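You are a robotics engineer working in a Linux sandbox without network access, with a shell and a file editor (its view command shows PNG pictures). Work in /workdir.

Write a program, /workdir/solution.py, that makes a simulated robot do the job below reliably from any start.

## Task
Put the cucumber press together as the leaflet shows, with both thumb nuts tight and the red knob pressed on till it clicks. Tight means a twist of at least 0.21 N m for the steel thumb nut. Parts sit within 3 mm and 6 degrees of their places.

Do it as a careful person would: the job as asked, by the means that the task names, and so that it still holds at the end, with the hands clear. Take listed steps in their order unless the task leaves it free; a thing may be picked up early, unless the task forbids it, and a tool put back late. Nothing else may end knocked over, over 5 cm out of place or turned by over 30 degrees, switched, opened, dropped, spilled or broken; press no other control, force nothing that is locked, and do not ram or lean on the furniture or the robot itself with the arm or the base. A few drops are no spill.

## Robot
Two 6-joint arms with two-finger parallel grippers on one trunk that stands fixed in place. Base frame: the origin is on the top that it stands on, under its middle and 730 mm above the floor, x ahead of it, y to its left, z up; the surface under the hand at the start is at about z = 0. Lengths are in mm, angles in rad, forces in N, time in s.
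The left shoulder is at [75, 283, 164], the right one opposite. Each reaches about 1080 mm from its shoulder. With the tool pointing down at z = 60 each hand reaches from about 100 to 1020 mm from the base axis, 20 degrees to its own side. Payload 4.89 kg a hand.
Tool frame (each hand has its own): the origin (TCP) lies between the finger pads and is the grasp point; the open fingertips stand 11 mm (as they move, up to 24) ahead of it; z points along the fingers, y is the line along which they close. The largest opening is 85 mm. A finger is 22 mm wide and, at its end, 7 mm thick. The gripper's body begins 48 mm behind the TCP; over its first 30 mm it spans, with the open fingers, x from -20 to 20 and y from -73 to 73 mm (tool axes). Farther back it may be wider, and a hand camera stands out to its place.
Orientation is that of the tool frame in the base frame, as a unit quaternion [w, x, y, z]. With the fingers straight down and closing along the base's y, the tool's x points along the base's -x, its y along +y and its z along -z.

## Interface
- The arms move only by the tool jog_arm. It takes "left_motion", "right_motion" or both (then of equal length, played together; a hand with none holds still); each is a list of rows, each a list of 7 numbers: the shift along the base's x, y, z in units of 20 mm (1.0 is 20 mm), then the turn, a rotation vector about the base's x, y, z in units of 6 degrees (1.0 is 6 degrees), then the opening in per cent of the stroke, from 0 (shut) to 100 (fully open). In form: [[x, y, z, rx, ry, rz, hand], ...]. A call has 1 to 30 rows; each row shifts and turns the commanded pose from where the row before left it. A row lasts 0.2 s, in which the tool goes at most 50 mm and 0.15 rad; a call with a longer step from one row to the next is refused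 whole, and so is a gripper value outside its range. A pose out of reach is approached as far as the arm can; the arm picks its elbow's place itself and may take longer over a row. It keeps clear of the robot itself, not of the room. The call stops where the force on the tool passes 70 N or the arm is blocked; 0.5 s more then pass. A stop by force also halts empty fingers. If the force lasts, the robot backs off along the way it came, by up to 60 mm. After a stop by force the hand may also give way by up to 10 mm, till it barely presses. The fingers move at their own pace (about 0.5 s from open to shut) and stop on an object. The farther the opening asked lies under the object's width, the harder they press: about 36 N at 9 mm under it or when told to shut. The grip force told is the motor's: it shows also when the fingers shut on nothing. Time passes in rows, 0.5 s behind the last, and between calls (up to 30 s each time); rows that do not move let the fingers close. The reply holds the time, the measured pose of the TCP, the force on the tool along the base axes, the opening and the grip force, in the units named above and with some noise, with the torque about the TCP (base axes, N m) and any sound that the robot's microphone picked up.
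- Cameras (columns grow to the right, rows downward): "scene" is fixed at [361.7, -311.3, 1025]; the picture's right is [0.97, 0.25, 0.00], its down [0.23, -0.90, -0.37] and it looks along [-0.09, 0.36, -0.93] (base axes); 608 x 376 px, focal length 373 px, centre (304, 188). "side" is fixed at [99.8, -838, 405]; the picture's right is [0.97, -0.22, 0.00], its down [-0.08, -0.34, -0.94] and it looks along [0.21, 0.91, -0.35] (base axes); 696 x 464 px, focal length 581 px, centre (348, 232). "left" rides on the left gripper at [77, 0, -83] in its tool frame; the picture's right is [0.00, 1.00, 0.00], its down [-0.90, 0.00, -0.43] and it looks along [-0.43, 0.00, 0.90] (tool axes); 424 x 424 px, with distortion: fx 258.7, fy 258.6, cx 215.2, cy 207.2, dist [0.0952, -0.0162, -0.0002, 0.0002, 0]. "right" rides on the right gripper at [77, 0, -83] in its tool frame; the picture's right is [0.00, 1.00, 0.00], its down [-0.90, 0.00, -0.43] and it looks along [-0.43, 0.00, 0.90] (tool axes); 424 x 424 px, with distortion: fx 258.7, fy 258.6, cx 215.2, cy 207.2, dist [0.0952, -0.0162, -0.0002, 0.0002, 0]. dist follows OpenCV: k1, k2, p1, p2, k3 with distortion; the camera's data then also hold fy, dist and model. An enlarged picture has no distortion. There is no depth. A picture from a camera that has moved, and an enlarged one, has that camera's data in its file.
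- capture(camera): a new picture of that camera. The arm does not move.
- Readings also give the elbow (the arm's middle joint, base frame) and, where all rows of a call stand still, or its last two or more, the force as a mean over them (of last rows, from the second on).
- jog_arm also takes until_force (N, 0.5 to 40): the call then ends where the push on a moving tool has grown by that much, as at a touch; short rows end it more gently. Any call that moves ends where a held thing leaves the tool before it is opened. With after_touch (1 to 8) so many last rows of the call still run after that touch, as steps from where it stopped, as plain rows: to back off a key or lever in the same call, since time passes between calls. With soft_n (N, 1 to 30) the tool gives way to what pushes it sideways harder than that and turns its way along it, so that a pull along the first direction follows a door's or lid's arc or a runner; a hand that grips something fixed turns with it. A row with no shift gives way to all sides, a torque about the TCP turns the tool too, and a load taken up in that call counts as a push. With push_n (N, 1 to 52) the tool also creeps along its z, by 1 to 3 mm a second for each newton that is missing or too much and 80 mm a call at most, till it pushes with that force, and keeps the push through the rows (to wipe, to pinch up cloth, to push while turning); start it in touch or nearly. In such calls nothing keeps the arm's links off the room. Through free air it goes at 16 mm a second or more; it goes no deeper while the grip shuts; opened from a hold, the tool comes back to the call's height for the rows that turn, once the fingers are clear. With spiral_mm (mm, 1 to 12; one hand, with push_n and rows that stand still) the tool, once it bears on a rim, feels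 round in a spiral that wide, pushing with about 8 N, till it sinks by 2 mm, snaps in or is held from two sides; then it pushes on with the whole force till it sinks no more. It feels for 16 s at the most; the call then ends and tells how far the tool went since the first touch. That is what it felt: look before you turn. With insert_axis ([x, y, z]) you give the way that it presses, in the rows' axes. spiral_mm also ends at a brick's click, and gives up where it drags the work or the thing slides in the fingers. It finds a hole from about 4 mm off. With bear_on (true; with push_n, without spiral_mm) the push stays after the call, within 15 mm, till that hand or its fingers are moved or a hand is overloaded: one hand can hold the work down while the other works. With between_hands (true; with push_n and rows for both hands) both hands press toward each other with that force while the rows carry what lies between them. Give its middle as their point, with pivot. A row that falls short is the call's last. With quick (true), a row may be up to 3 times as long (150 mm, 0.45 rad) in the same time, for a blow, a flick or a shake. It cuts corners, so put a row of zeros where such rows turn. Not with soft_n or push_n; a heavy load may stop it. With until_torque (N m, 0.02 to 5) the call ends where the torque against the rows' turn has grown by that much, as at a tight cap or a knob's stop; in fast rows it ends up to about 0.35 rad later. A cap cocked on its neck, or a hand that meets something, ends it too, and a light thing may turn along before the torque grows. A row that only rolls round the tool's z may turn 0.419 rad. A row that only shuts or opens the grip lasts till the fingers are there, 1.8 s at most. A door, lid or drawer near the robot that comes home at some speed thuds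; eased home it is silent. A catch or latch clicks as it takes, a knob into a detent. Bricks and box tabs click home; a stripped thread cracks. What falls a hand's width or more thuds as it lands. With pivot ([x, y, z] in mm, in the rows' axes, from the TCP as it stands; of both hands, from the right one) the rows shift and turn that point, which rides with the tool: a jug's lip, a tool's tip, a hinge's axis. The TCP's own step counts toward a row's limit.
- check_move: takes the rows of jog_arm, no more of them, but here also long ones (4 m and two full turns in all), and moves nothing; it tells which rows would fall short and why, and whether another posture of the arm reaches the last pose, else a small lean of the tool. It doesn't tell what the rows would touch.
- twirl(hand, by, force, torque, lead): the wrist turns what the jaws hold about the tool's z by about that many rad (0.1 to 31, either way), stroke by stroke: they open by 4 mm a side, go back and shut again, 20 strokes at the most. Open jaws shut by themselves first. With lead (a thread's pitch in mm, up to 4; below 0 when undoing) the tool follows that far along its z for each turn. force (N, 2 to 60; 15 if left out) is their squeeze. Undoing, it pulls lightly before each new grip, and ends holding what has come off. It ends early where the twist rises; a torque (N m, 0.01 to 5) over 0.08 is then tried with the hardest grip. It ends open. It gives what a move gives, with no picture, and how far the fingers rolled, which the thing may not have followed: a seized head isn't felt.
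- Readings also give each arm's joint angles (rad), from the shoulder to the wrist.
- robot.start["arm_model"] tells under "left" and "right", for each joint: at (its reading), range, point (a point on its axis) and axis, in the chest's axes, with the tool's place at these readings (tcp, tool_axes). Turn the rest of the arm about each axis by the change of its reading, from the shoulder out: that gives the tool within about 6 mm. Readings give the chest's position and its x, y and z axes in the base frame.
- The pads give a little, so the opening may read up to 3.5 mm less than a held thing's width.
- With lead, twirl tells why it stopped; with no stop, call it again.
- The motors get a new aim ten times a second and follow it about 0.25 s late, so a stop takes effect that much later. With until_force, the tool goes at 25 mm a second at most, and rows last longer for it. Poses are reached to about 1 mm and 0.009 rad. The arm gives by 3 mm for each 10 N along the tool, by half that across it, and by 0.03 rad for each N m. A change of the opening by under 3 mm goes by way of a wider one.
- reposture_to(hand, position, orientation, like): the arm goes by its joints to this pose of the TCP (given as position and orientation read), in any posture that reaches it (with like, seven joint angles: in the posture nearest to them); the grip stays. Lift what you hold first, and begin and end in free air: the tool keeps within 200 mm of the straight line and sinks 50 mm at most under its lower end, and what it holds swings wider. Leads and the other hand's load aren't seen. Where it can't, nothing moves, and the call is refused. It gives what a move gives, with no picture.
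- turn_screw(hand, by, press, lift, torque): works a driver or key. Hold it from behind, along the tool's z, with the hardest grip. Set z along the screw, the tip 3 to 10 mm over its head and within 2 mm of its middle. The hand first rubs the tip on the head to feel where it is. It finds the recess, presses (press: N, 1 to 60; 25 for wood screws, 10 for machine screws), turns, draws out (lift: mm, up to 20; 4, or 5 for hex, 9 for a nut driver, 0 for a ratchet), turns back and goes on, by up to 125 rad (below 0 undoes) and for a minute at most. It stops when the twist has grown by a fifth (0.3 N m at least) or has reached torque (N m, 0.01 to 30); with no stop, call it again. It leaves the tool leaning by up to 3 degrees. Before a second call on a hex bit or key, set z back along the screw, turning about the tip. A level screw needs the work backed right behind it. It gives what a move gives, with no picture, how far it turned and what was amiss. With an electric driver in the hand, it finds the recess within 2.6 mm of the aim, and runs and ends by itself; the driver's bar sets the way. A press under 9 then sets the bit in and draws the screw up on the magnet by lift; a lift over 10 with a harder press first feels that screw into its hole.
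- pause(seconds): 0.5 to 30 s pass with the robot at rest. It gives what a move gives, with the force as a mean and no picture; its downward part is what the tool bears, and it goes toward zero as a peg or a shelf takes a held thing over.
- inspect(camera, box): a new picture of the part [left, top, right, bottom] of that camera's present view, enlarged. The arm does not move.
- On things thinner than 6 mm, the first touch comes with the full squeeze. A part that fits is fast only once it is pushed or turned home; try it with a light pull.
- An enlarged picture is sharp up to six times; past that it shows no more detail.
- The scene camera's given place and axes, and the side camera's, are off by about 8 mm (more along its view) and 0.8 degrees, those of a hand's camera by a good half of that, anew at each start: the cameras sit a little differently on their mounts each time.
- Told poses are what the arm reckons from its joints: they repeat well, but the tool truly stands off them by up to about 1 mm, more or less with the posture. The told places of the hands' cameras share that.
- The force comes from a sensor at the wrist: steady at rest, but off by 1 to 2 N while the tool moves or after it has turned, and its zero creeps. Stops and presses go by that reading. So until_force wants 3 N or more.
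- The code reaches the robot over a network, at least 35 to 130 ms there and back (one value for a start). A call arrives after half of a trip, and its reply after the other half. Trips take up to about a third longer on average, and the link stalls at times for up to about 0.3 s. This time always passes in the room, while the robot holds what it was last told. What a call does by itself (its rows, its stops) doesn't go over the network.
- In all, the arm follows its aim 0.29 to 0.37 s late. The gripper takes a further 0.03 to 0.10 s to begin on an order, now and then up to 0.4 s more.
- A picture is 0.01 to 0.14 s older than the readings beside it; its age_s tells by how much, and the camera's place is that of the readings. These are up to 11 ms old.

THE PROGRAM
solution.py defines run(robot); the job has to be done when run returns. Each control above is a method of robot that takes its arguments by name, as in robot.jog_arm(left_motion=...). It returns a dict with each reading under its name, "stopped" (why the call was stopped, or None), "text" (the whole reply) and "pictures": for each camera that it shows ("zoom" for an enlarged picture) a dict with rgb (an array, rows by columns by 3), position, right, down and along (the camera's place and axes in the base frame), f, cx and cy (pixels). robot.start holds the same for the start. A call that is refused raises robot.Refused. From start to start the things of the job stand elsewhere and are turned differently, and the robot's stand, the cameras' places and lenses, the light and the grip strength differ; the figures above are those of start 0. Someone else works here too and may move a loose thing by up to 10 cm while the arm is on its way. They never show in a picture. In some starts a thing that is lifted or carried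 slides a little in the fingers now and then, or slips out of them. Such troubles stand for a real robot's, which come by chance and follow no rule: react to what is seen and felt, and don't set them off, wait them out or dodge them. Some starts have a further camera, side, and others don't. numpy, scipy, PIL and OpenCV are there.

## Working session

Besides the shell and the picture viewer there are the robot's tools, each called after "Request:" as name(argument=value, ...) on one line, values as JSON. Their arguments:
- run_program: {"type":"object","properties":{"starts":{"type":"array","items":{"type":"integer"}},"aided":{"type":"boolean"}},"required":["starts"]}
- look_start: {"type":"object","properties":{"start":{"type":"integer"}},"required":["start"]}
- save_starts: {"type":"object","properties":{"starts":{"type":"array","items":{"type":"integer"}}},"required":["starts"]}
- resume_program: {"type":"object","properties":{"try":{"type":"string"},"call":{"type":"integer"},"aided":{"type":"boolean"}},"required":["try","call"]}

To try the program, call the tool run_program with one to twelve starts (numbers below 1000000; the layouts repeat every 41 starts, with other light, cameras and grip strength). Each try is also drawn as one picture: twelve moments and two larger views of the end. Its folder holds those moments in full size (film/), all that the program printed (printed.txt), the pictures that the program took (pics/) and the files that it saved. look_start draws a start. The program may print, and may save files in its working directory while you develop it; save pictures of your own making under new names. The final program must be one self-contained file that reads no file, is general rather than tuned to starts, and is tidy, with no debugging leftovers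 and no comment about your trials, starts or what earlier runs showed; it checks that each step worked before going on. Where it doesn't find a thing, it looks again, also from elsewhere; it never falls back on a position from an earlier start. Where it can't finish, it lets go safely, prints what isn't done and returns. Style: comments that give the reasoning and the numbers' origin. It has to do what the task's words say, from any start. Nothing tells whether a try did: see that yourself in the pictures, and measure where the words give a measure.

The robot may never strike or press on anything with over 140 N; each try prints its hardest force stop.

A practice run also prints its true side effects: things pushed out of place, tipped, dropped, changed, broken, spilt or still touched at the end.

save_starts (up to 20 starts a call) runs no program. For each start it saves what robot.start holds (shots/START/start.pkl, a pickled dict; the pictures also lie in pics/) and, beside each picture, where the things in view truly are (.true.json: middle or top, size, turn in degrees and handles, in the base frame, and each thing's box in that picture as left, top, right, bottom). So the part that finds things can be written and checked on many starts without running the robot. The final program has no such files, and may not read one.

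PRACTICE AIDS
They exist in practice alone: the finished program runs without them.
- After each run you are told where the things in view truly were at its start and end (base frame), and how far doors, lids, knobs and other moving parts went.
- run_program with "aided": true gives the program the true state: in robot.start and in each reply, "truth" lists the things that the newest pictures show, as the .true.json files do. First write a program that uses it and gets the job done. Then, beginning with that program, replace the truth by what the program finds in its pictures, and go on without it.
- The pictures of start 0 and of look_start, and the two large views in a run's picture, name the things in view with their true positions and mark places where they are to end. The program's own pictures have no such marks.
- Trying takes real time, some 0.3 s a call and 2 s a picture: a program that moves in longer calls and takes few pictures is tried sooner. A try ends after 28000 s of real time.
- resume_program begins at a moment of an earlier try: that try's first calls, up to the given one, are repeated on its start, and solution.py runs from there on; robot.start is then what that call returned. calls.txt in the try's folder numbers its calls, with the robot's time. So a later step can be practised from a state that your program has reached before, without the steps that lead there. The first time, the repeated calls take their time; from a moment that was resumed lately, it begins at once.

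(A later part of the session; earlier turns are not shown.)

```bash
cd /workdir; cat dev/src/c_vision.py
```

```text
# ------------------------------------------------------------------ vision

class Camera:
    """A hand camera; `mount` leads from the place it is told to have to its true one."""

    def __init__(self):
        self.mount = np.eye(4)

    def calibrate(self, sights, mark):
        """Choose the mount with which the lines of sight to a mark all meet at the mark's height.

        `sights` are pairs of a view and the mark's pixel in it. Returns by how far each still misses.
        """
        def misses(values):
            mount, place = pose(values[:3], values[3:6] / 500), mark + (*values[6:], 0)
            return np.array([(view.project(place, mount) - pixel) / view.scale(mark) for view, pixel in sights])

        # A mount is off by some 5 mm and 0.01 rad, a line of sight by 0.3 mm.
        values = least_squares(lambda values: np.append(misses(values) / 0.3, values[:6] / 5),
                               np.zeros(8), loss='soft_l1', f_scale=2).x
        self.mount = pose(values[:3], values[3:6] / 500)
        return norm(misses(values), axis=1)


class View:
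    """An enlarged (hence undistorted) picture with its camera's pose."""

    def __init__(self, picture, camera):
        self.camera = camera
        self.told = pose(picture['position'])
        self.told[:3, :3] = np.transpose([picture[axis] for axis in ('right', 'down', 'along')])
        self.focal = picture['f']
        self.centre = np.array([picture['cx'], picture['cy']])
        # The 12 grey levels added keep the grain of dark areas from growing in the logarithm.
        self.log = np.log(np.asarray(picture['rgb'], np.float32) + 12)
        self.clear = np.zeros(self.log.shape[:2], np.uint8)
        self.clear[3:-3, 3:-3] = 1
        self.cache = {}

    @property
    def eye(self):
        return self.told @ self.camera.mount

    def project(self, points, mount=None):
        """Pixels of points in the base frame."""
        eye = self.eye if mount is None else self.told @ mount
        local = (points - eye[:3, 3]) @ eye[:3, :3]
        return self.centre + self.focal * local[..., :2] / np.maximum(local[..., 2:], 1)

    def scale(self, point):
        """Pixels to the millimetre at a point."""
        return self.focal / max((point - self.eye[:3, 3]) @ self.eye[:3, 2], 1)

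    def hide(self, points):
        """Mark what lies behind the convex hull of `points` as not seen."""
        hull = cv2.convexHull(np.int32(np.clip(self.project(points), -9999, 9999)))
        cv2.fillConvexPoly(self.clear, hull, 0)

    def shows(self, points):
        return sample(self.clear, self.project(points)) > 0

    def clutter(self):
        """Mask of all that is not bare table: it has another hue than the wood, or sharp edges."""
        if 'clutter' not in self.cache:
            soft = cv2.GaussianBlur(self.log, (0, 0), 1.5)
            hue = soft[..., ::2] - soft[..., 1:2]
            brown = hue[(hue[..., 0] > 0.08) & (hue[..., 1] < -0.2)]
            wood = np.median(brown, 0) if len(brown) else (0.25, -0.4)
            mask = (norm(hue - wood, axis=2) > 0.2) | (norm(self.slope(BRIGHT, 1.0), axis=2) > 0.15)
            self.cache['clutter'] = cv2.morphologyEx(np.uint8(mask), cv2.MORPH_CLOSE, np.ones((7, 7)))
        return self.cache['clutter']

    def slope(self, tint, blur):
        """Gradient of a tint, scaled so that a sharp edge reads as the height of its step."""
        if (tint, blur) not in self.cache:
            image = cv2.GaussianBlur(self.log @ np.float32(tint), (0, 0), blur)
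            self.cache[tint, blur] = np.dstack(np.gradient(image)[::-1]) * np.float32(2.5 * np.hypot(blur, 1))
        return self.cache[tint, blur]

    def outline(self, points, count):
        """Evenly spread points on the convex outline of `points`, and its inward normals in the picture."""
        pixels = self.project(points)
        hull = cv2.convexHull(np.float32(pixels), returnPoints=False)[:, 0]
        hull = np.append(hull, hull[0])
        sides = np.diff(pixels[hull], axis=0)
        lengths = norm(sides, axis=1) + 1e-9
        ends = np.cumsum(lengths)
        along = (np.arange(count) + 0.5) / count * ends[-1]
        side = np.searchsorted(ends, along)
        rest = ((ends[side] - along) / lengths[side])[:, None]
        spread = rest * points[hull[side]] + (1 - rest) * points[hull[side + 1]]
        return spread, sides[side, ::-1] * (-1, 1) / lengths[side, None]


def sample(image, pixels):
    table = np.float32(pixels).reshape(-1, pixels.shape[-2], 2)
    return cv2.remap(image, table, None, cv2.INTER_LINEAR).reshape(pixels.shape[:-1] + image.shape[2:])


def occupied(views, points, unseen=True):
    """Whether something may stand at each point: no picture shows bare table behind it or under it."""
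    bare, seen = False, False
    for view in views:
        for spots in (points, points * (1, 1, 0)):
            bare = bare | (view.shows(spots) & (sample(view.clutter(), view.project(spots)) == 0))
        seen = seen | view.shows(points * (1, 1, 0))
    return ~bare & (seen | unseen)


class Trace:
    """A model outline, `inset` mm inward, and the edge found for it in one picture, up to `reach` mm to either side."""

    def __init__(self, view, points, tints, reach, inset=0.0):
        self.view, self.scale = view, view.scale(points.mean(0))
        self.points, self.normals = view.outline(points, 64)
        pixels = view.project(self.points) + inset * self.scale * self.normals
        steps = np.linspace(-1, 1, 41) * max(reach * self.scale, 2.5)
        across = pixels[:, None] + steps[:, None] * self.normals[:, None]
        rise = np.max([(sample(view.slope(tint, 1.0), across) * self.normals[:, None]).sum(-1)
                       for tint in tints], 0)
        peaks = rise[:, 1:-1] * (rise[:, 1:-1] >= rise[:, :-2]) * (rise[:, 1:-1] > rise[:, 2:])
        best = (peaks * (1 - 0.5 * (steps[1:-1] / steps[-1]) ** 2)).argmax(1)
        each = np.arange(len(best))
        before, top, after = (rise[each, best + k] for k in range(3))
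        between = np.clip((after - before) / (4 * top - 2 * (before + after) + 1e-9), -1, 1)
        self.found = pixels + (steps[best + 1] + between * (steps[1] - steps[0]))[:, None] * self.normals
        self.shown = view.shows(self.points)
        # Wood grain makes steps of up to 0.05, a part's edge mostly over 0.15.
        self.weight = np.clip((peaks[each, best] - 0.05) / 0.1, 0, 1) * self.shown
        # The models are good to 0.3 mm, a found edge to 0.6 px.
        self.noise = max(0.3 * self.scale, 0.6)

    def misfit(self, inset, motion=np.eye(4)):
        pixels = self.view.project(apply(motion, self.points))
        return (((pixels - self.found) * self.normals).sum(1) + inset * self.scale) / self.noise


def support(views, edges, frame, insets):
    """The share of a model's visible edges that the pictures bear out."""
    seen = shown = 0
    for view in views:
        for (points, *tints), inset in zip(edges, insets):
            trace = Trace(view, apply(frame, points), tints, 1.0, inset)
            seen += (trace.weight * (abs(trace.misfit(inset)) < 2.5)).sum()
            shown += trace.shown.sum()
    return seen / max(shown, 24 * len(edges))


def fit(views, edges, guess, freedom, reaches=(6, 3, 1.5, 1.5)):
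    """Move a model from `guess` until its edges lie on those in the pictures.

    `freedom` tells by how much the guess may be off, along and about its own axes. A chamfer
    looks like either of its faces as the light falls, so each edge may also lie some 0.4 mm
    farther in or out all round. Returns the pose and its support.
    """
    freedom = np.append(freedom, [INSET] * len(edges))
    basis = np.diag(freedom)[freedom > 0]
    values, unit = np.zeros(len(basis)), np.eye(len(basis))

    def unpack(values):
        shift, turn, insets = np.split(values @ basis, (3, 6))
        return guess @ pose(shift, turn), insets

    def misfits(values):
        moved, insets = unpack(values)
        motion = moved @ inv(frame)
        return np.concatenate([trace.misfit(insets[index], motion) for index, trace in traces])

    frame, insets = unpack(values)
    for reach in reaches:
        traces = [(index, Trace(view, apply(frame, points), tints, reach, insets[index]))
                  for view in views for index, (points, *tints) in enumerate(edges)]
        weights = np.concatenate([trace.weight for _, trace in traces])
        for softness in np.array([3, 1.5, 0.8, 0.8]) * reach:
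            now = misfits(values)
            slopes = np.array([misfits(values + 1e-3 * nudge) - now for nudge in unit]) / 1e-3
            weighted = slopes * weights / (1 + (now / softness) ** 2) ** 2
            # Neighbouring edge points err alike, so ten of them count as one against the guess.
            values = values - np.linalg.solve(weighted @ slopes.T + 10 * unit, weighted @ now + 10 * values)
        frame, insets = unpack(values)
    return frame, support(views, edges, frame, insets)


INSET = 0.4


def best_fit(views, edges, guesses, freedom):
    """Fit from several guesses. The first is the likeliest, so another has to do clearly better."""
    fits = [fit(views, edges, guess, freedom, (2, 1.2, 0.8)) for guess in guesses]
    best = max(fits, key=lambda result: result[1])
    return best if best[1] > fits[0][1] + 0.05 else fits[0]


def spot(view, part, lie):
    """Rough poses at which a picture may show a part that rests on the table in the pose `lie`."""
    tile, step = 60, 4
    shifts = grid(*[np.arange(-tile / 2, tile / 2, step)] * 2)
    tiles = grid(np.arange(-60, 661, tile), np.arange(-630, 631, tile))
    tiles = tiles[view.shows(tiles[:, None] + shifts).any(1)]
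    blur = round(2.0 * view.focal / view.eye[2, 3], 1)
    edges = []
    for points, tint, *_ in part.edges[:2]:
        slope = view.slope(tint, blur)
        edges.append((points, slope / (norm(slope, axis=2, keepdims=True) + 0.08) * view.clear[..., None]))
    hits = []
    for middle in tiles:
        if not sample(view.clutter(), view.project(middle + shifts + apply(lie, edges[0][0]).mean(0))).any():
            continue
        frames = [upright(middle, yaw) @ lie for yaw in (angles(30, np.pi) if part.bar else [0])]
        scores = np.zeros((len(frames), len(shifts)))
        for score, frame in zip(scores, frames):
            for points, ways in edges:
                points, normals = view.outline(apply(frame, points), 24)
                score += (sample(ways, view.project(points + shifts[:, None])) * normals).sum((1, 2))
        turn, shift = np.unravel_index(scores.argmax(), scores.shape)
        hits.append((scores.max(), pose(shifts[shift]) @ frames[turn]))
    return [frame for _, frame in sorted(hits, key=lambda hit: -hit[0])[:4]]


def fit_standing(view, part, guess, reaches=(6, 3, 1.5)):
    """Fit a part that stands level to one picture."""
    frame, _ = fit([view], part.edges, guess, (10, 10, 6, 0, 0, 0.2 * part.bar), reaches)
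    # From one place the height is vague: move along the line of sight to the nearest that can be.
    sight = apply(frame, part.edges[0][0].mean(0)) - view.eye[:3, 3]
    rise = min(np.subtract(part.rests, frame[2, 3]), key=abs)
    return fit([view], part.edges, pose(sight * rise / sight[2]) @ frame, (10, 10, 0, 0, 0, 0.2 * part.bar), (2, 1.5))


def search(views, part):
    """Poses at which the pictures show a part on the table, the clearest first."""
    found = []
    for view in views:
        for rough in spot(view, part, pose((0, 0, part.rests[0]))):
            frame, share = fit_standing(view, part, rough)
            rim = view.outline(apply(frame, part.edges[0][0]), 40)[0]
            inside = np.concatenate([rim.mean(0) + size * (rim - rim.mean(0)) for size in (0.7, 0.9)])
            colour = sample(view.log, view.project(inside))
            share *= view.shows(rim).mean()
            # A colour cast shifts a hue by up to 0.25, and glare may wash out much of a face.
            if share > 0.4 and np.mean(norm(colour[:, ::2] - colour[:, 1:2] - part.hue, axis=1) < 0.35) > 0.3:
                found.append((share, frame))

    def near(one, other):
        return norm((one - other)[:2, 3]) < 20

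    # A real thing shows at the same place from everywhere; a drawing on the leaflet does not.
    scores = [share + 0.1 * min(sum(near(frame, other) for _, other in found), 2) for share, frame in found]
    best = []
    for index in np.argsort(scores)[::-1]:
        if not any(near(found[index][1], other) for other in best):
            best.append(found[index][1])
    return best
```

```bash
cd /workdir; cat dev/src/d_arm.py
```

```text
# -------------------------------------------------------------------- arms

DOWN = np.diag([-1.0, 1.0, -1.0, 1.0])      # the tool pointing down at heading 0
LENS = np.array([[0, -0.903, -0.43, 77], [1, 0, 0, 0], [0, -0.43, 0.903, -83], [0, 0, 0, 1]])   # in the tool frame
CRUISE = 225.0      # a TCP height at which the fingers clear the finished press, 183 mm high
ALOFT = 295.0       # one at which they clear the leaflet too, 265 mm high


class Setback(Exception):
    """A step did not go as meant."""


def fingertip(width):
    """How far the fingertips stand ahead of the TCP: they swing on links 57.5 mm long."""
    return np.sqrt(57.5 ** 2 - (width / 2 - 5.5) ** 2) - 33


def finger(width, side, margin=0.0):
    """Points that outline a finger and its links, in the tool frame."""
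    tip, half = fingertip(width), width / 2
    levels = ((11, half + 7, tip), (11, half + 14, tip - 10), (14, half + 20, tip - 37), (20, 73, -48))
    return np.concatenate([grid((-x - margin, 0, x + margin), (side * half, side * (y + margin)), (z,))
                           for x, y, z in levels])


def line(start, goal, step):
    """Poses along a straight way, at most `step` mm and just under a row's 0.15 rad apart."""
    count = int(max(norm((goal - start)[:3, 3]) / step, norm(turn_of(goal @ inv(start))) / 0.145)) + 1
    return [blend(start, goal, share) for share in np.arange(1, count + 1) / count]


def helix(start, by, sink=0.0):
    """Poses along a roll about the tool's axis, at most 0.4 rad apart; a positive roll tightens."""
    shares = np.linspace(0, 1, int(abs(by) / 0.4) + 2)[1:]
    return [start @ upright((0, 0, share * sink), share * by) for share in shares]


class Arm:
    def __init__(self, robot, name, readings):
        self.robot, self.name, self.readings = robot, name, readings
        self.side = 1 if name == 'left' else -1
        self.shoulder = np.add(robot.start['arm_model'][name]['point'][0], robot.start['chest position'])
        self.camera = Camera()
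        self.aim = self.tool    # the commanded pose, from which rows count
        self.opening = 85.0     # of the fingers while they are empty
        self.clicked = False    # whether a click has been heard since this was last reset
        self.part = None        # what it holds
        self.grip = None        # that part's pose in the tool frame

    def call(self, control, **arguments):
        try:
            reply = getattr(self.robot, control)(**arguments)
        except self.robot.Refused as refusal:
            raise Setback(f'the robot refused a call ({refusal})') from refusal
        self.readings.update(reply)
        self.clicked |= any(sound in reply['text'].partition('heard')[2] for sound in ('snap', 'click'))
        return reply

    def read(self, what):
        return np.array(self.readings[f'{self.name}_{what}'])

    @property
    def tool(self):
        return pose(self.read('position'), Rotation.from_quat(np.roll(self.read('orientation'), -1)).as_rotvec())

    def posture(self, tool):
        """Heading of the arm's plane, its span from shoulder to wrist, and the elbow's place."""
        wrist = apply(tool, (0, 0, -242)) - self.shoulder
        swing = np.arctan2(wrist[1], wrist[0]) + self.side * np.arcsin(134 / max(norm(wrist[:2]), 134))
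        lean = np.arctan2(tool[:3, 2] @ heading(swing), -tool[2, 2])
        out, up = wrist @ heading(swing) - 100 * np.cos(lean), wrist[2] - 100 * np.sin(lean)
        span = np.hypot(out, up)
        rise = np.arctan2(up, out) + np.arccos(min((425 ** 2 + span ** 2 - 392 ** 2) / (850 * span), 1))
        return swing, span, self.shoulder + 425 * np.cos(rise) * heading(swing)

    def strain(self, tool):
        """How awkward a pose is: under 1 it is easy, from 100 on it is ruled out."""
        swing, span, elbow = self.posture(tool)
        near = norm((apply(tool, (0, 0, -242)) - self.shoulder)[:2])
        roll = abs(wrap(yaw_of(tool) - swing))
        if span > 808 or near < 215 or roll > 2.9:
            return 100.0
        return (max(span - 770, 0) / 20 + max(270 - near, 0) / 20 + max(roll - 2.5, 0) + 0.03 * roll
                + max(elbow[1] - 500, 0) / 4 + 0.2 * (self.side > 0))

    def rows(self, frames):
        rows, last = [], self.aim
        for frame in frames:
            shift, turn = (frame - last)[:3, 3] / 20, np.degrees(turn_of(frame @ inv(last))) / 6
            rows.append([*shift.tolist(), *turn.tolist(), 0 if self.part else self.opening / 0.85])
            last = frame
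        return rows

    def can_follow(self, frames):
        sparse = frames[::-(len(frames) // 30 + 1)][::-1]
        return 'fall short' not in self.call('check_move', **{self.name + '_motion': self.rows(sparse)})['text']

    def follow(self, frames, **options):
        """Pass through the poses, a row for each. False if the arm was stopped on the way."""
        for first in range(0, len(frames), 30):
            start, chunk = self.aim, frames[first:first + 30]
            reply = self.call('jog_arm', **{self.name + '_motion': self.rows(chunk)}, **options)
            self.aim = chunk[-1]
            if "row's line" in reply['text']:
                # A touch leaves the command on its line, as far along as the tool got.
                way = (self.aim - start)[:3, 3]
                self.aim = blend(start, self.aim, np.clip((self.tool - start)[:3, 3] @ way / (way @ way + 1e-6), 0, 1))
            elif reply['stopped'] or 'out of reach' in reply['text']:
                self.aim = self.tool
            if self.part and self.read('width') < self.part.width / 2:
                name, self.part = self.part.name, None
                raise Setback(f'the {name} slipped out of the hand')
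            if reply['stopped']:
                return False
        return True

    def move(self, goal, step=25, **options):
        return self.follow(line(self.aim, goal, step), **options)

    def open_to(self, width):
        self.opening = float(np.clip(width, 0, 85))
        self.call('jog_arm', **{self.name + '_motion': [[0] * 6 + [self.opening / 0.85]]})

    def within_reach(self, tool):
        """The pose, drawn toward the shoulder or away from it as far as the arm needs."""
        for _ in range(3):
            out = (apply(tool, (0, 0, -242)) - self.shoulder) * (1, 1, 0)
            change = max(250 - norm(out), 0) - max(self.posture(tool)[1] - 800, 0)
            tool = pose(out / norm(out) * change) @ tool
        return tool

    def route(self, goal, height, via=()):
        """Up to `height`, across and down to the goal, without the wrist passing its stop."""
        ends = [self.within_reach(raised(end, max(height - end[2, 3], 0))) for end in (self.aim, goal)]
        rolls = [wrap(yaw_of(end) - self.posture(end)[0]) for end in ends]
        leans = [turn_of(upright((0, 0, 0), -yaw_of(end)) @ end @ DOWN) for end in ends]
        corners = np.array([ends[0][:3, 3], *via, ends[1][:3, 3]])
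        across = []
        for share in np.linspace(0, 1, 201):
            place = [np.interp(share, np.linspace(0, 1, len(corners)), axis) for axis in corners.T]
            lean = pose(turn=leans[0] + share * (leans[1] - leans[0])) @ DOWN
            frame = upright(place, yaw_of(across[-1] if across else ends[0])) @ lean
            yaw = self.posture(self.within_reach(frame))[0] + rolls[0] + share * (rolls[1] - rolls[0])
            across.append(self.within_reach(upright(place, yaw) @ lean))
        pace = 30 if self.part else 40
        frames = line(self.aim, ends[0], pace)
        for frame in across:
            if norm((frame - frames[-1])[:3, 3]) > pace - 5 or norm(turn_of(frame @ inv(frames[-1]))) > 0.11:
                frames += line(frames[-1], frame, 45)
        return frames + line(frames[-1], ends[1], pace) + line(ends[1], goal, pace)

    def way(self, goal, height):
        """A route to a pose that the arm can follow, straight or by the middle of the table; else None."""
        middle = (400, (self.aim[1, 3] + goal[1, 3]) / 4, max(height, min(self.aim[2, 3], goal[2, 3])))
        return next(filter(self.can_follow, (self.route(goal, height, via) for via in ([], [middle]))), None)

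    def travel(self, goal, height=CRUISE):
        """Go to a pose over the top of everything. False, with nothing moved, if there is no way."""
        frames = self.way(goal, height)
        if not frames:
            return False
        # A row at rest lets the arm settle, so that a picture agrees with the readings.
        if not self.follow(frames + [goal]):
            raise Setback(f'the {self.name} arm met something on its way')
        # Stops leave the command a little off where it is thought to be. The readings show
        # that, but they also wander by half a millimetre, so they count only in part.
        self.aim = blend(goal, self.tool, 0.4)
        return True

    def park(self):
        """Up high and turned inward, where neither it nor its shoulder is in the other arm's way."""
        goal = upright(self.shoulder + (60, -290 * self.side, 530), -self.side) @ DOWN
        if norm((goal - self.tool)[:3, 3]) > 20 and not self.travel(goal, ALOFT):
            raise Setback(f'the {self.name} arm cannot get out of the way')

    def picture(self, box, held=False):
        """An enlarged picture, without the fingers; without the held part too, unless it is of that."""
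        reply = self.call('inspect', camera=self.name, box=[int(side) for side in box])
        view = View(reply['pictures']['zoom'], self.camera)
        for side in (-1, 1):
            view.hide(apply(self.tool, finger(self.read('width'), side)))
        if self.part and not held:
            view.hide(apply(self.tool @ self.grip, self.part.body))
        return view

    def pixels(self, tool, points):
        """Where points show in the camera's whole picture, to a few pixels."""
        local = apply(inv(tool @ LENS @ self.camera.mount), points)
        flat = local[:, :2] / np.maximum(local[:, 2:], 1)
        return (215, 207) + 259 * flat * (1 + 0.08 * np.minimum((flat ** 2).sum(1, keepdims=True), 2))

    def close_up(self, points, held=False):
        """An enlarged picture of these points."""
        pixels = np.clip(self.pixels(self.tool, points), 0, 424)
        half = np.clip(np.ptp(pixels, axis=0).max() / 2 + 18, 36, 212)
        middle = np.clip((pixels.min(0) + pixels.max(0)) / 2, half, 424 - half)
        return self.picture([*(middle - half), *(middle + half)], held)
```

```bash
cd /workdir; head -c 29000 dev/src/e_job.py
```

```text
# --------------------------------------------------------------------- job

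TIGHT = 0.21                    # N m, as the task asks
WIDE = (40, 0, 390, 350)        # the part of a hand camera's picture that the gripper leaves free


def play(part):
    """The freedom of a held part: it slides down between the pads, and a bar may pitch."""
    return (1, 0.5, 5, 0.01, 0.05, 0.01) if part.bar else (0.1, 0.3, 5, 0, 0, 0)


class Job:
    def __init__(self, robot):
        readings = dict(robot.start)
        self.arms = [Arm(robot, name, readings) for name in ('right', 'left')]
        self.overview = []      # pictures that together show the whole table
        self.base = None        # pose of the press's base
        self.bias = None        # by how much the fit of the held part is off in its close-up

    # ---- looking

    def use(self, arm):
        """Make room for an arm."""
        for other in self.arms:
            if other is not arm:
                other.park()

    def survey(self, attempt):
        """Picture the table from three places, which differ a little from one attempt to the next."""
        arm, shift = self.arms[0], (0, -40, 40)[attempt % 3]
        self.use(arm)
        arm.opening = 85.0
        self.overview = []
        for x, y, yaw in ((340, -250, -1.57), (300, 0, 1.57), (300, 290, 1.57)):
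            if arm.travel(arm.within_reach(upright((x + shift, y + shift / 2, 410), yaw) @ DOWN), ALOFT):
                self.overview += [arm.picture(box) for box in ((0, 0, 260, 260), (164, 0, 424, 260))]

    def look_pose(self, arm, spot, yaw, height):
        """The easiest pose at this heading with the camera about straight over a spot."""
        over = upright((*spot[:2], height), yaw) @ pose((LENS[0, 3], 0, 0)) @ DOWN
        away = (over[:3, 3] - arm.shoulder) * (1, 1, 0)
        options = [arm.within_reach(pose(away / norm(away) * by) @ over) for by in (0, 30, 60, 90)]
        costs = [arm.strain(tool) + norm((tool - over)[:2, 3]) / 25 for tool in options]
        return min(costs), options[np.argmin(costs)]

    def look_over(self, arm, spot, yaw, height=CRUISE):
        """Bring the camera over a spot, as near to that heading as it can go."""
        options = [self.look_pose(arm, spot, yaw + turn, height) for turn in angles(16)]
        for cost, tool in sorted(options, key=lambda option: option[0] + 2 * abs(wrap(yaw_of(option[1]) - yaw))):
            if cost < 100 and arm.travel(tool, max(height, CRUISE)):
                return
        raise Setback(f'the {arm.name} camera cannot get over {np.round(spot[:2])}')

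    def loose(self, views, part):
        """Sightings of a part that is not on the press."""
        return [frame for frame in search(views, part) if (abs((inv(self.base) @ frame)[:2, 3]) > (85, 55)).any()]

    def locate(self, arm, part, frame):
        """A part's pose from a close-up; if it is not where it was thought, from a look round. Else None."""
        for looked_round in (False, True):
            seen, share = fit_standing(arm.close_up(apply(frame, part.body)), part, frame, (10, 5, 2.5))
            if share > 0.7:
                return seen
            others = [] if looked_round else self.loose([arm.picture(WIDE)], part)
            if not others:
                return None
            frame = min(others, key=lambda other: norm((other - frame)[:2, 3]))

    def find_base(self, arm, x, ahead, yaw, height):
        """Locate the base, with the camera `ahead` of the point `x` on its long axis."""
        def places():
            yield self.base
            # It has been moved. Look for it from higher up and to either side, past what the hand holds.
            for aside in (180, -180):
                self.look_over(arm, self.base[:3, 3] + aside * heading(yaw + np.pi / 2) - 100 * heading(yaw), yaw, 400)
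                yield from search([arm.picture(WIDE)], BASE)[:2]

        for rough in places():
            if norm((rough - self.base)[:2, 3]) > 150:
                continue
            # It looks the same from both ends, and the posts are to keep their names.
            rough = rough @ upright((0, 0, 0), np.pi * (rough[:3, 0] @ self.base[:3, 0] < 0))
            self.look_over(arm, apply(rough, (x, 0, 0)) + ahead * heading(yaw), yaw, height)
            view = arm.close_up(apply(rough, PLATE))
            view.hide(apply(raised(rough, SHELF.seat), 1.05 * SHELF.body))
            base, share = fit([view], BASE.edges, rough, (10, 10, 0, 0, 0, 0.2), (10, 5, 2.5, 1.5))
            if share > 0.55:
                self.base = base
                return
        raise Setback('the base is not to be seen')

    def calibrate(self, arm):
        """Learn how a camera sits on its hand, from looks at one round part from all sides.

        Looks from opposite headings at two heights tell the sideways offset from the tilt;
        slanting looks give the offset along the view and the roll about it.
        """
        self.use(arm)
        arm.opening = 85.0
        easy = arm.shoulder[:2] + (300, -380 * arm.side)
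        marks = [(part, frame) for part in (CUP, BARREL, NUT) for frame in search(self.overview, part)[:1]]
        for part, frame in sorted(marks, key=lambda mark: norm(mark[1][:2, 3] - easy)):
            middle, sights = part.edges[0][0].mean(0), []
            for roll, height, ahead, aside in (
                    (-1.57, 400, 0, 0), (-1.57, 190, 0, 0), (-1.57, ALOFT, 260, 0), (0, ALOFT, 60, 190),
                    (0, ALOFT, 60, -190), (1.57, ALOFT, 260, 0), (1.57, 190, 0, 0), (1.57, 400, 0, 0)):
                yaw = arm.posture(frame @ DOWN)[0] + roll
                try:
                    self.look_over(arm, apply(upright(frame[:3, 3], yaw), (-ahead, aside, 0)), yaw, height)
                except Setback:
                    continue
                view = arm.close_up(apply(frame, 1.3 * part.body))
                fits = [fit([view], part.edges, rough, (15, 15, 15, 0, 0, 0), (6, 3, 2, 1, 1))
                        for rough in spot(view, part, np.eye(4))]
                seen, share = max(fits, key=lambda result: result[1], default=(None, 0))
                if share > 0.65:
                    sights.append((view, view.project(apply(seen, middle))))
                if not sights:
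                    break
            if len(sights) >= 6 and np.sort(arm.camera.calibrate(sights, apply(frame, middle)))[-2] < 1.5:
                return
        raise Setback(f'the {arm.name} camera could not be calibrated')

    # ---- picking up

    def risk(self, tool, opening, close=None):
        """A cost for the things that the hand may meet in this pose. A close view overrules the overview."""
        cost = 0.0
        for margin, weight in ((2, 1.0), (8, 0.2), (16, 0.07)):
            camera = grid((62, 80, 95 + margin), (-12 - margin, 12 + margin), (-80,))
            points = apply(tool, np.concatenate([finger(opening, -1, margin), finger(opening, 1, margin), camera]))
            taken = occupied(self.overview, points)
            if close:
                taken = occupied([close], points, taken)
            # Most things are under 35 mm high; the press is not, and its posts are too thin to show.
            in_press = (abs(apply(inv(self.base), points)) < (80, 32, 185)).all(1)
            cost += weight * (taken * np.where(points[:, 2] < 35, 1, 0.15) + 3 * in_press).sum()
        return cost

    def grasps(self, arm, part, frame, close=None):
        """Tool poses in which an arm may grip a part where it lies, with their costs, the best first."""
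        options = []
        for yaw in yaw_of(frame) + angles(2) if part.bar else angles(24):
            # Leaning the tool reaches farther, but the part has then to be set down and gripped anew.
            for lean in (0, -0.15, 0.15, -0.3, 0.3):
                tips = frame[:3, 3] + (0, 0, max(part.tips, 1.5 - frame[2, 3]) + 8 * abs(lean))
                tool = upright(tips, yaw) @ pose(turn=(0, lean, 0)) @ pose((0, 0, fingertip(part.width))) @ DOWN
                cost = max(arm.strain(tool), arm.strain(raised(tool, 50))) + (6 + 10 * abs(lean) if lean else 0)
                if cost < 100:
                    cost += self.risk(tool, part.width + 16, close) + 0.1 * abs(wrap(yaw - yaw_of(arm.aim)))
                    options.append((cost, tool))
        return sorted(options, key=lambda option: option[0])

    def examine(self, part, frame):
        """Look down on a supposed part. Returns its pose, an arm and its grip on it, or None."""
        arms = list(self.arms)
        for _ in range(4):
            plans = [(*option, arm) for arm in arms for option in self.grasps(arm, part, frame)[:1]]
            if not plans:
                break
            _, tool, arm = min(plans, key=lambda plan: plan[0])
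            self.use(arm)
            arm.opening = 85.0
            self.look_over(arm, frame[:3, 3], yaw_of(tool), ALOFT)
            before, frame = frame, self.locate(arm, part, frame)
            if frame is None:
                break
            if norm((frame - before)[:2, 3]) < 25:
                for _, tool in self.grasps(arm, part, frame, arm.picture(WIDE))[:24]:
                    if arm.can_follow(arm.route(tool, CRUISE)):
                        return frame, arm, tool
                arms.remove(arm)
        return None

    def pick(self, part):
        """Find a part and lift it; returns the arm that holds it."""
        found = next(filter(None, (self.examine(part, rough) for rough in self.loose(self.overview, part)[:3])), None)
        if not found:
            raise Setback(f'the {part.name} was not found within reach')
        frame, arm, tool = found
        arm.opening = part.width + 16
        clearance = part.height - part.tips + 12
        if not arm.travel(raised(tool, clearance)):
            raise Setback(f'the {part.name} is out of reach')
        seen, share = fit_standing(arm.close_up(apply(frame, part.body)), part, frame)
        if share < 0.4 or norm((seen - frame)[:2, 3]) > 3:
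            raise Setback(f'the {part.name} has been moved')
        self.grab(arm, part, frame, tool)
        for view in self.overview:
            view.hide(apply(frame, part.body))
        arm.move(raised(tool, clearance), 10)
        return arm

    def grab(self, arm, part, frame, tool):
        """Lower the open fingers round a part and shut them."""
        if not (arm.move(raised(tool, 5), 4, until_force=6) and arm.move(tool, 2, until_force=6)):
            if arm.tool[2, 3] > tool[2, 3] + 4:
                raise Setback(f'the fingers met something beside the {part.name}')
            arm.move(raised(arm.aim, 1.5))
        arm.open_to(part.width + 4)
        grip = inv(arm.tool) @ frame
        arm.open_to(0)
        if abs(arm.read('width') - part.width) > 4:
            arm.open_to(part.width + 16)
            raise Setback(f'the {part.name} is not between the fingers')
        # The fingers centre the part between them and square it with their pads.
        arm.grip = pose(grip[:3, 3] * (1, 0, 1), (0, np.arctan2(grip[0, 2], grip[2, 2]), 0))
        # Here its pose is known, so this close-up shows by how much such a fit is off.
        frame = arm.tool @ arm.grip
        seen, _ = fit([arm.close_up(apply(frame, part.body))], part.close_edges, frame, play(part), (2, 1.2, 0.8))
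        arm.part, self.bias = part, inv(frame) @ seen

    def gauge(self, arm):
        """Measure anew how the held part sits in the fingers; returns its pose."""
        part, frame = arm.part, arm.tool @ arm.grip
        view = arm.close_up(apply(frame, np.concatenate([part.body, part.body - (0, 0, 6)])), held=True)
        pitches = (0, -0.06, 0.06, -0.12, 0.12, -0.2, 0.2) if part.bar else (0,)
        guesses = [raised(frame, -drop) @ pose(turn=(0, pitch, 0)) @ self.bias
                   for drop in (0, -6, -3, 3, 6, 9, 12) for pitch in pitches]
        seen, share = best_fit([view], part.close_edges, guesses, play(part))
        seen = seen @ inv(self.bias)
        # Under 1.2 mm, a change is rather the fit's noise than a slide.
        if share > 0.45 and norm(apply(seen, part.body) - apply(frame, part.body), axis=1).max() > 1.2:
            grip = inv(arm.tool) @ seen
            arm.grip = pose(grip[:3, 3] * (1, 0, 1), (0, np.arctan2(grip[0, 2], grip[2, 2]), 0))
        return arm.tool @ arm.grip

    def let_go(self, arm):
        part, arm.part = arm.part, None
        arm.open_to(part.width + 12)
        arm.move(raised(arm.aim, part.height - part.tips + 10), 12)

    def carry_height(self, arm):
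        """A TCP height at which the held part clears the press by 25 mm."""
        return max(CRUISE, 195 + arm.grip[2, 3])

    def set_down(self, arm):
        """Stand the held part on a free spot that is easy to reach."""
        spots = grid(np.arange(200, 461, 20), np.arange(-200, 261, 20))
        around = np.concatenate([rings((radius, 0)) for radius in range(10, 131, 10)])
        room = np.where(occupied(self.overview, spots[:, None] + around), norm(around, axis=1), 140).min(1)
        costs = [self.arms[0].strain(upright(spot + (0, 0, 30)) @ DOWN) for spot in spots] - room / 20
        for spot in spots[np.argsort(costs)[:40]]:
            frame = min((upright(spot, yaw) for yaw in angles(8)),
                        key=lambda frame: arm.strain(raised(frame, 195) @ inv(arm.grip)))
            if (arm.strain(raised(frame, 195) @ inv(arm.grip)) < 3
                    and arm.travel(raised(frame, 40) @ inv(arm.grip), self.carry_height(arm))):
                self.gauge(arm)
                arm.move(raised(frame, 30) @ inv(arm.grip), 5)
                if arm.move(raised(frame, 14) @ inv(arm.grip), 5, until_force=5):
                    arm.move(raised(frame, -4) @ inv(arm.grip), 1.5, until_force=5)
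                    return self.let_go(arm)
        raise Setback(f'there is no room to set the {arm.part.name} down')

    # ---- putting together

    def sight_seat(self, arm, x, yaw):
        """Where the held part is to sit, from a fresh look straight down on what it goes onto."""
        part, height = arm.part, self.carry_height(arm)
        if part.bar:
            # Held crosswise and off to the side, a bar leaves both studs in view.
            yaw = min(yaw - np.pi / 2, yaw + np.pi / 2,
                      key=lambda yaw: self.look_pose(arm, self.base[:3, 3], yaw, ALOFT)[0])
            height = ALOFT
        self.find_base(arm, x, 12 * part.bar, yaw, height)
        under = {STRAINER: SHELF, BARREL: STRAINER, PLUNGER: BARREL, KNOB: PLUNGER}.get(part)
        frame = self.base
        if under:
            edges, frame = PIN if part is KNOB else under.close_edges[:2], raised(frame, under.seat)
            view = arm.close_up(apply(frame, rings((30, under.height)) if under.bar else edges[0][0]))
            seen, share = best_fit([view], edges, around(frame, 2, 4), (2, 2, 0.5, 0, 0, 0))
        else:
            edges = [STUDS[POSTS.index(x)]] if part is NUT else STUDS
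            views = [arm.close_up(apply(frame, edge[0])) for edge in edges]
            seen, share = best_fit(views, edges, around(frame, 2, 4), (1.5, 1.5, 0.5, 0, 0, 0.02 * part.bar))
        if share < 0.5:
            raise Setback(f'the seat of the {part.name} is not to be seen')
        return upright((*apply(seen, (x, 0, 0))[:2], part.seat), yaw_of(seen))

    def place(self, arm, x):
        """Carry the held part to the press and put it on."""
        part = arm.part
        # At 0.7 rad to the line of the posts, neither the knuckles nor the camera meet them.
        turns = angles(2) if part.bar else np.array((-0.7, 0.7, np.pi - 0.7, np.pi + 0.7))

        def tool(turn):
            return self.base @ upright((x, 0, part.seat), turn) @ inv(arm.grip)

        def strain(turn):
            look = self.look_pose(arm, tool(turn)[:3, 3], yaw_of(tool(turn)), self.carry_height(arm))[0]
            return max(arm.strain(tool(turn)), arm.strain(raised(tool(turn), 195 - part.seat))) + 0.3 * min(look, 5)

        turn = next((turn for turn in sorted(turns, key=strain) if strain(turn) < (4 if arm.side > 0 else 100)
                     and arm.way(tool(turn), self.carry_height(arm))), None)
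        if turn is None or tilt_of(DOWN @ arm.grip) > 0.1:
            raise Setback(f'the {part.name} has to be set down for a better grip')
        seat = self.sight_seat(arm, x, yaw_of(self.base) + turn) @ upright((0, 0, 0), turn)
        if not arm.travel(raised(seat, part.entry - part.seat + 22) @ inv(arm.grip), self.carry_height(arm)):
            raise Setback('the press is out of reach')
        self.insert(arm, seat)
        self.let_go(arm)

    def insert(self, arm, seat):
        """Lower the held part onto its seat. Where it stands up on something, feel round for the way in."""
        part = arm.part
        for either in self.arms:
            either.clicked = False
        above = self.gauge(arm)[2, 3] - part.seat
        # The fits leave 0.5 to 0.75 mm of play and have chamfers, hence steps of 1.2 mm.
        for offset in [(0, 0, 0), (0, 0, 0), *(1.2 * heading(angles(6))), *(2.4 * heading(angles(6) + 0.5))]:
            home = pose(offset) @ seat @ inv(arm.grip)
            # Where the fingertips would land first, the part drops the last few millimetres by itself.
            lowest = max(part.floor + fingertip(part.width) - home[2, 3], -3)
            arm.move(raised(home, above), 2, until_force=8)
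            if arm.move(raised(home, min(above, max(lowest, 0) + 8)), 3, until_force=8):
                arm.move(raised(home, lowest), 1.5, until_force=8)
            above = self.gauge(arm)[2, 3] - part.seat
            if above < max(lowest, 0) + (6 if part is KNOB else 2):
                return
            arm.move(raised(arm.aim, 5), 2.5, until_force=10)
            above = self.gauge(arm)[2, 3] - part.seat
        arm.move(raised(arm.aim, part.entry - part.seat - above + 10), 3, until_force=10)
        raise Setback(f'the {part.name} does not go home')

    def seated(self, arm, part, x):
        """The pose of a part on the press, from a slanting look and one from above; None unless it is home."""
        seat, yaw, views = self.base @ pose((x, 0, part.seat)), yaw_of(arm.aim), []
        edges = PIN if part is PLUNGER else part.close_edges
        arm.opening = 85.0
        for aside in (110, 0):
            self.look_over(arm, seat[:3, 3] - aside * heading(yaw), yaw)
            views.append(arm.close_up(apply(seat, edges[0][0])))
        # A nut may be anywhere on its thread.
        drops = (0, 4, 8) if part is NUT else (0, -5, -10)
        frame, share = best_fit(views, edges, [guess for drop in drops for guess in around(raised(seat, -drop), 2)],
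                                (3, 3, 5, 0.03, 0.03, 0.03 * part.bar) if part is not PLUNGER else (3, 3, 5, 0, 0, 0))
        off = (frame - seat)[:3, 3]
        # The empty seat has edges too, but not in the part's colour.
        there = share > 0.6 and (STEEL in part.edges[0][1:] or support(views, part.edges, frame, [0]) > 0.25)
        home = norm(off[:2]) < 6 and off[2] < (6 if part is KNOB else 3) and tilt_of(frame) < 0.1
        return frame if there and home else None

    def reach_over(self, tool):
        """Bring an arm to an upright pose at whatever heading suits it; returns the arm."""
        for arm in self.arms:
            self.use(arm)
            for roll in (0, -0.8, 0.8, -1.6, 1.6):
                goal = upright(tool[:3, 3], arm.posture(tool)[0] + roll) @ DOWN
                if arm.strain(goal) < 10 and arm.travel(goal):
                    return arm
        raise Setback('the press is out of reach')

    def tighten(self, nut):
        """Run a nut down its stud and tighten it."""
        reach = NUT.tips + fingertip(NUT.width)
        arm = self.reach_over(upright(nut[:3, 3] + (0, 0, reach + 25)) @ DOWN)
        arm.opening = NUT.width + 10
        middle = upright(nut[:3, 3] + (0, 0, reach), yaw_of(arm.aim)) @ DOWN
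        if not arm.move(middle, 4, until_force=6):
            raise Setback('the fingers met something beside the thumb nut')
        back, ahead = (next((by for by in (2.4, 1.8, 1.2, 0.6) if arm.can_follow(helix(middle, way * (by + 0.1)))), 0)
                       for way in (-1, 1))
        stroke = back + ahead
        if stroke < 1.2:
            raise Setback('there is no room to turn the thumb nut')
        sink, before = LEAD * stroke / (2 * np.pi), np.inf
        arm.follow(helix(arm.aim, ahead))
        # The 8 mm of thread take 40 rad; it may take another turn to catch.
        for _ in range(int(50 / stroke) + 8):
            # Pictures from both ends of the way back show how far down the nut is, and whether the press has crept.
            views = [arm.close_up(apply(nut, NUT.body))]
            arm.follow(helix(arm.aim, -stroke) + [arm.aim @ upright((0, 0, 0), -stroke)])
            views.append(arm.close_up(apply(nut, NUT.body)))
            nut, share = fit(views, NUT.close_edges[:1], nut, (3, 3, 3, 0, 0, 0), (2.5, 1.5, 1, 0.8))
            if share < 0.4:
                raise Setback('the thumb nut is not on its stud')
            foot = max(nut[2, 3], NUT_HOME)
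            arm.move(upright((*nut[:2, 3], foot + reach), yaw_of(middle) + back) @ DOWN, 3)
            if before - nut[2, 3] > 0.3 * sink:
                # So light a grip slips on the nut once it bears, and cannot spin the press.
                arm.open_to(NUT.width - 3)
                arm.follow(helix(arm.aim, stroke, min(sink, foot - NUT_HOME)))
                arm.open_to(NUT.width + 10)
            else:
                end = arm.aim @ upright((0, 0, 0), stroke)
                if self.twist(arm) >= TIGHT:
                    arm.move(raised(arm.aim, 30), 12)
                    if foot > NUT_HOME + 2.5:
                        raise Setback('the thumb nut binds before it is down')
                    return
                arm.follow(helix(arm.aim, (yaw_of(arm.aim) - yaw_of(end)) % (2 * np.pi)))
            before = nut[2, 3]
        raise Setback('the thumb nut does not get tight')

    def twist(self, arm):
        """Turn the nut between the open fingers with the hardest grip; returns the twist that it stood."""
        # The sensor's zero shifts as the wrist rolls, so take it at both ends of the turn.
        step, count = 0.04, 29
        start = arm.aim
        arm.follow(helix(start, step * count))
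        last = arm.read('moment')[2]
        arm.follow(helix(arm.aim, -step * count))
        zeros = np.linspace(arm.read('moment')[2], last, count + 1)[1:]
        arm.open_to(0)
        # The pads pass on most as they climb the nut's knurls, which come every 0.52 rad; the turn
        # covers two of them. The readings chatter by 0.06 N m, so three are taken together. From
        # about 0.35 N m on the press would turn on the table, so 0.28 is enough.
        twists, best = [], 0.0
        for zero in zeros:
            arm.follow(helix(arm.aim, step))
            twists.append(arm.read('moment')[2] - zero)
            best = max(best, sum(twists[-3:]) / 3)
            if best > 0.28:
                break
        arm.open_to(NUT.width + 10)
        return best

    def press_knob(self, knob):
        """Push the knob home with the shut fingertips, harder each time until it has clicked."""
        tool = upright((*knob[:2, 3], KNOB.seat + KNOB.height + fingertip(0))) @ DOWN
        arm = self.reach_over(raised(tool, 25))
        arm.open_to(0)
        top = arm.aim
        for force in (15, 30, 40):
            arm.move(raised(top, -45), 1.5, until_force=force)
            arm.move(top, 8)
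            if any(arm.clicked for arm in self.arms):
                return
        raise Setback('the knob has not clicked')

    # ---- the whole job

    def withdraw(self):
        """Hands empty, open and up."""
        for arm in self.arms:
            if arm.part:
                self.set_down(arm)
            if arm.opening == 0:
                arm.open_to(10)
            if arm.aim[2, 3] < ALOFT - 5:
                arm.move(arm.within_reach(raised(arm.aim, ALOFT - arm.aim[2, 3])))

    def prepare(self, attempt):
        """Look over the table, calibrate both hand cameras and find the base."""
        if not attempt:
            # The hands start close together, so each first draws back to its own side.
            for arm in self.arms:
                arm.move(raised(arm.aim, 420 - arm.aim[2, 3]), 40)
            for arm in sorted(self.arms, key=lambda arm: arm.side * arm.aim[1, 3]):
                arm.travel(upright((400 + 20 * arm.side, 290 * arm.side - 10, 435 + 15 * arm.side)) @ DOWN, 420)
        self.survey(attempt)
        for arm in self.arms:
            self.calibrate(arm)
        self.base = next(iter(search(self.overview, BASE)), None)
        if self.base is None:
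            raise Setback('the base was not found')
        self.find_base(self.arms[-1], 0, -40, yaw_of(self.arms[-1].aim), ALOFT)

    def fit_part(self, part, x, attempt):
        """One step of the leaflet. A later attempt begins with a fresh look at the table and the press."""
        frame = None
        if attempt:
            self.survey(attempt)
            self.find_base(self.arms[0], 0, -40, yaw_of(self.arms[0].aim), ALOFT)
            frame = self.seated(self.arms[0], part, x)
        if frame is None:
            arm = self.pick(part)
            self.place(arm, x)
            frame = self.seated(arm, part, x)
        if frame is None:
            raise Setback(f'the {part.name} does not sit right')
        if part is NUT:
            self.tighten(upright(frame[:3, 3]))
        elif part is KNOB:
            self.press_knob(frame)

    def persist(self, step):
        """Try a step until it has worked, seven times at most."""
        for attempt in range(7):
            try:
                if attempt:
                    self.withdraw()
                step(attempt)
                return True
            except Setback as setback:
                print(f'Setback: {setback}.')
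        return False


def run(robot):
    job = Job(robot)
    order = [(part, 0.0) for part in (CUP, SHELF, STRAINER, BARREL, PLUNGER, YOKE)]
    order += [(NUT, x) for x in POSTS] + [(KNOB, 0.0)]
    if job.persist(job.prepare):
        while order and job.persist(partial(job.fit_part, *order[0])):
            order.pop(0)
    if not job.persist(lambda attempt: job.withdraw()):
        print('Not done: the hands are not clear.')
    if order:
        print('Not done:', ', '.join(part.name for part, _ in order))
```

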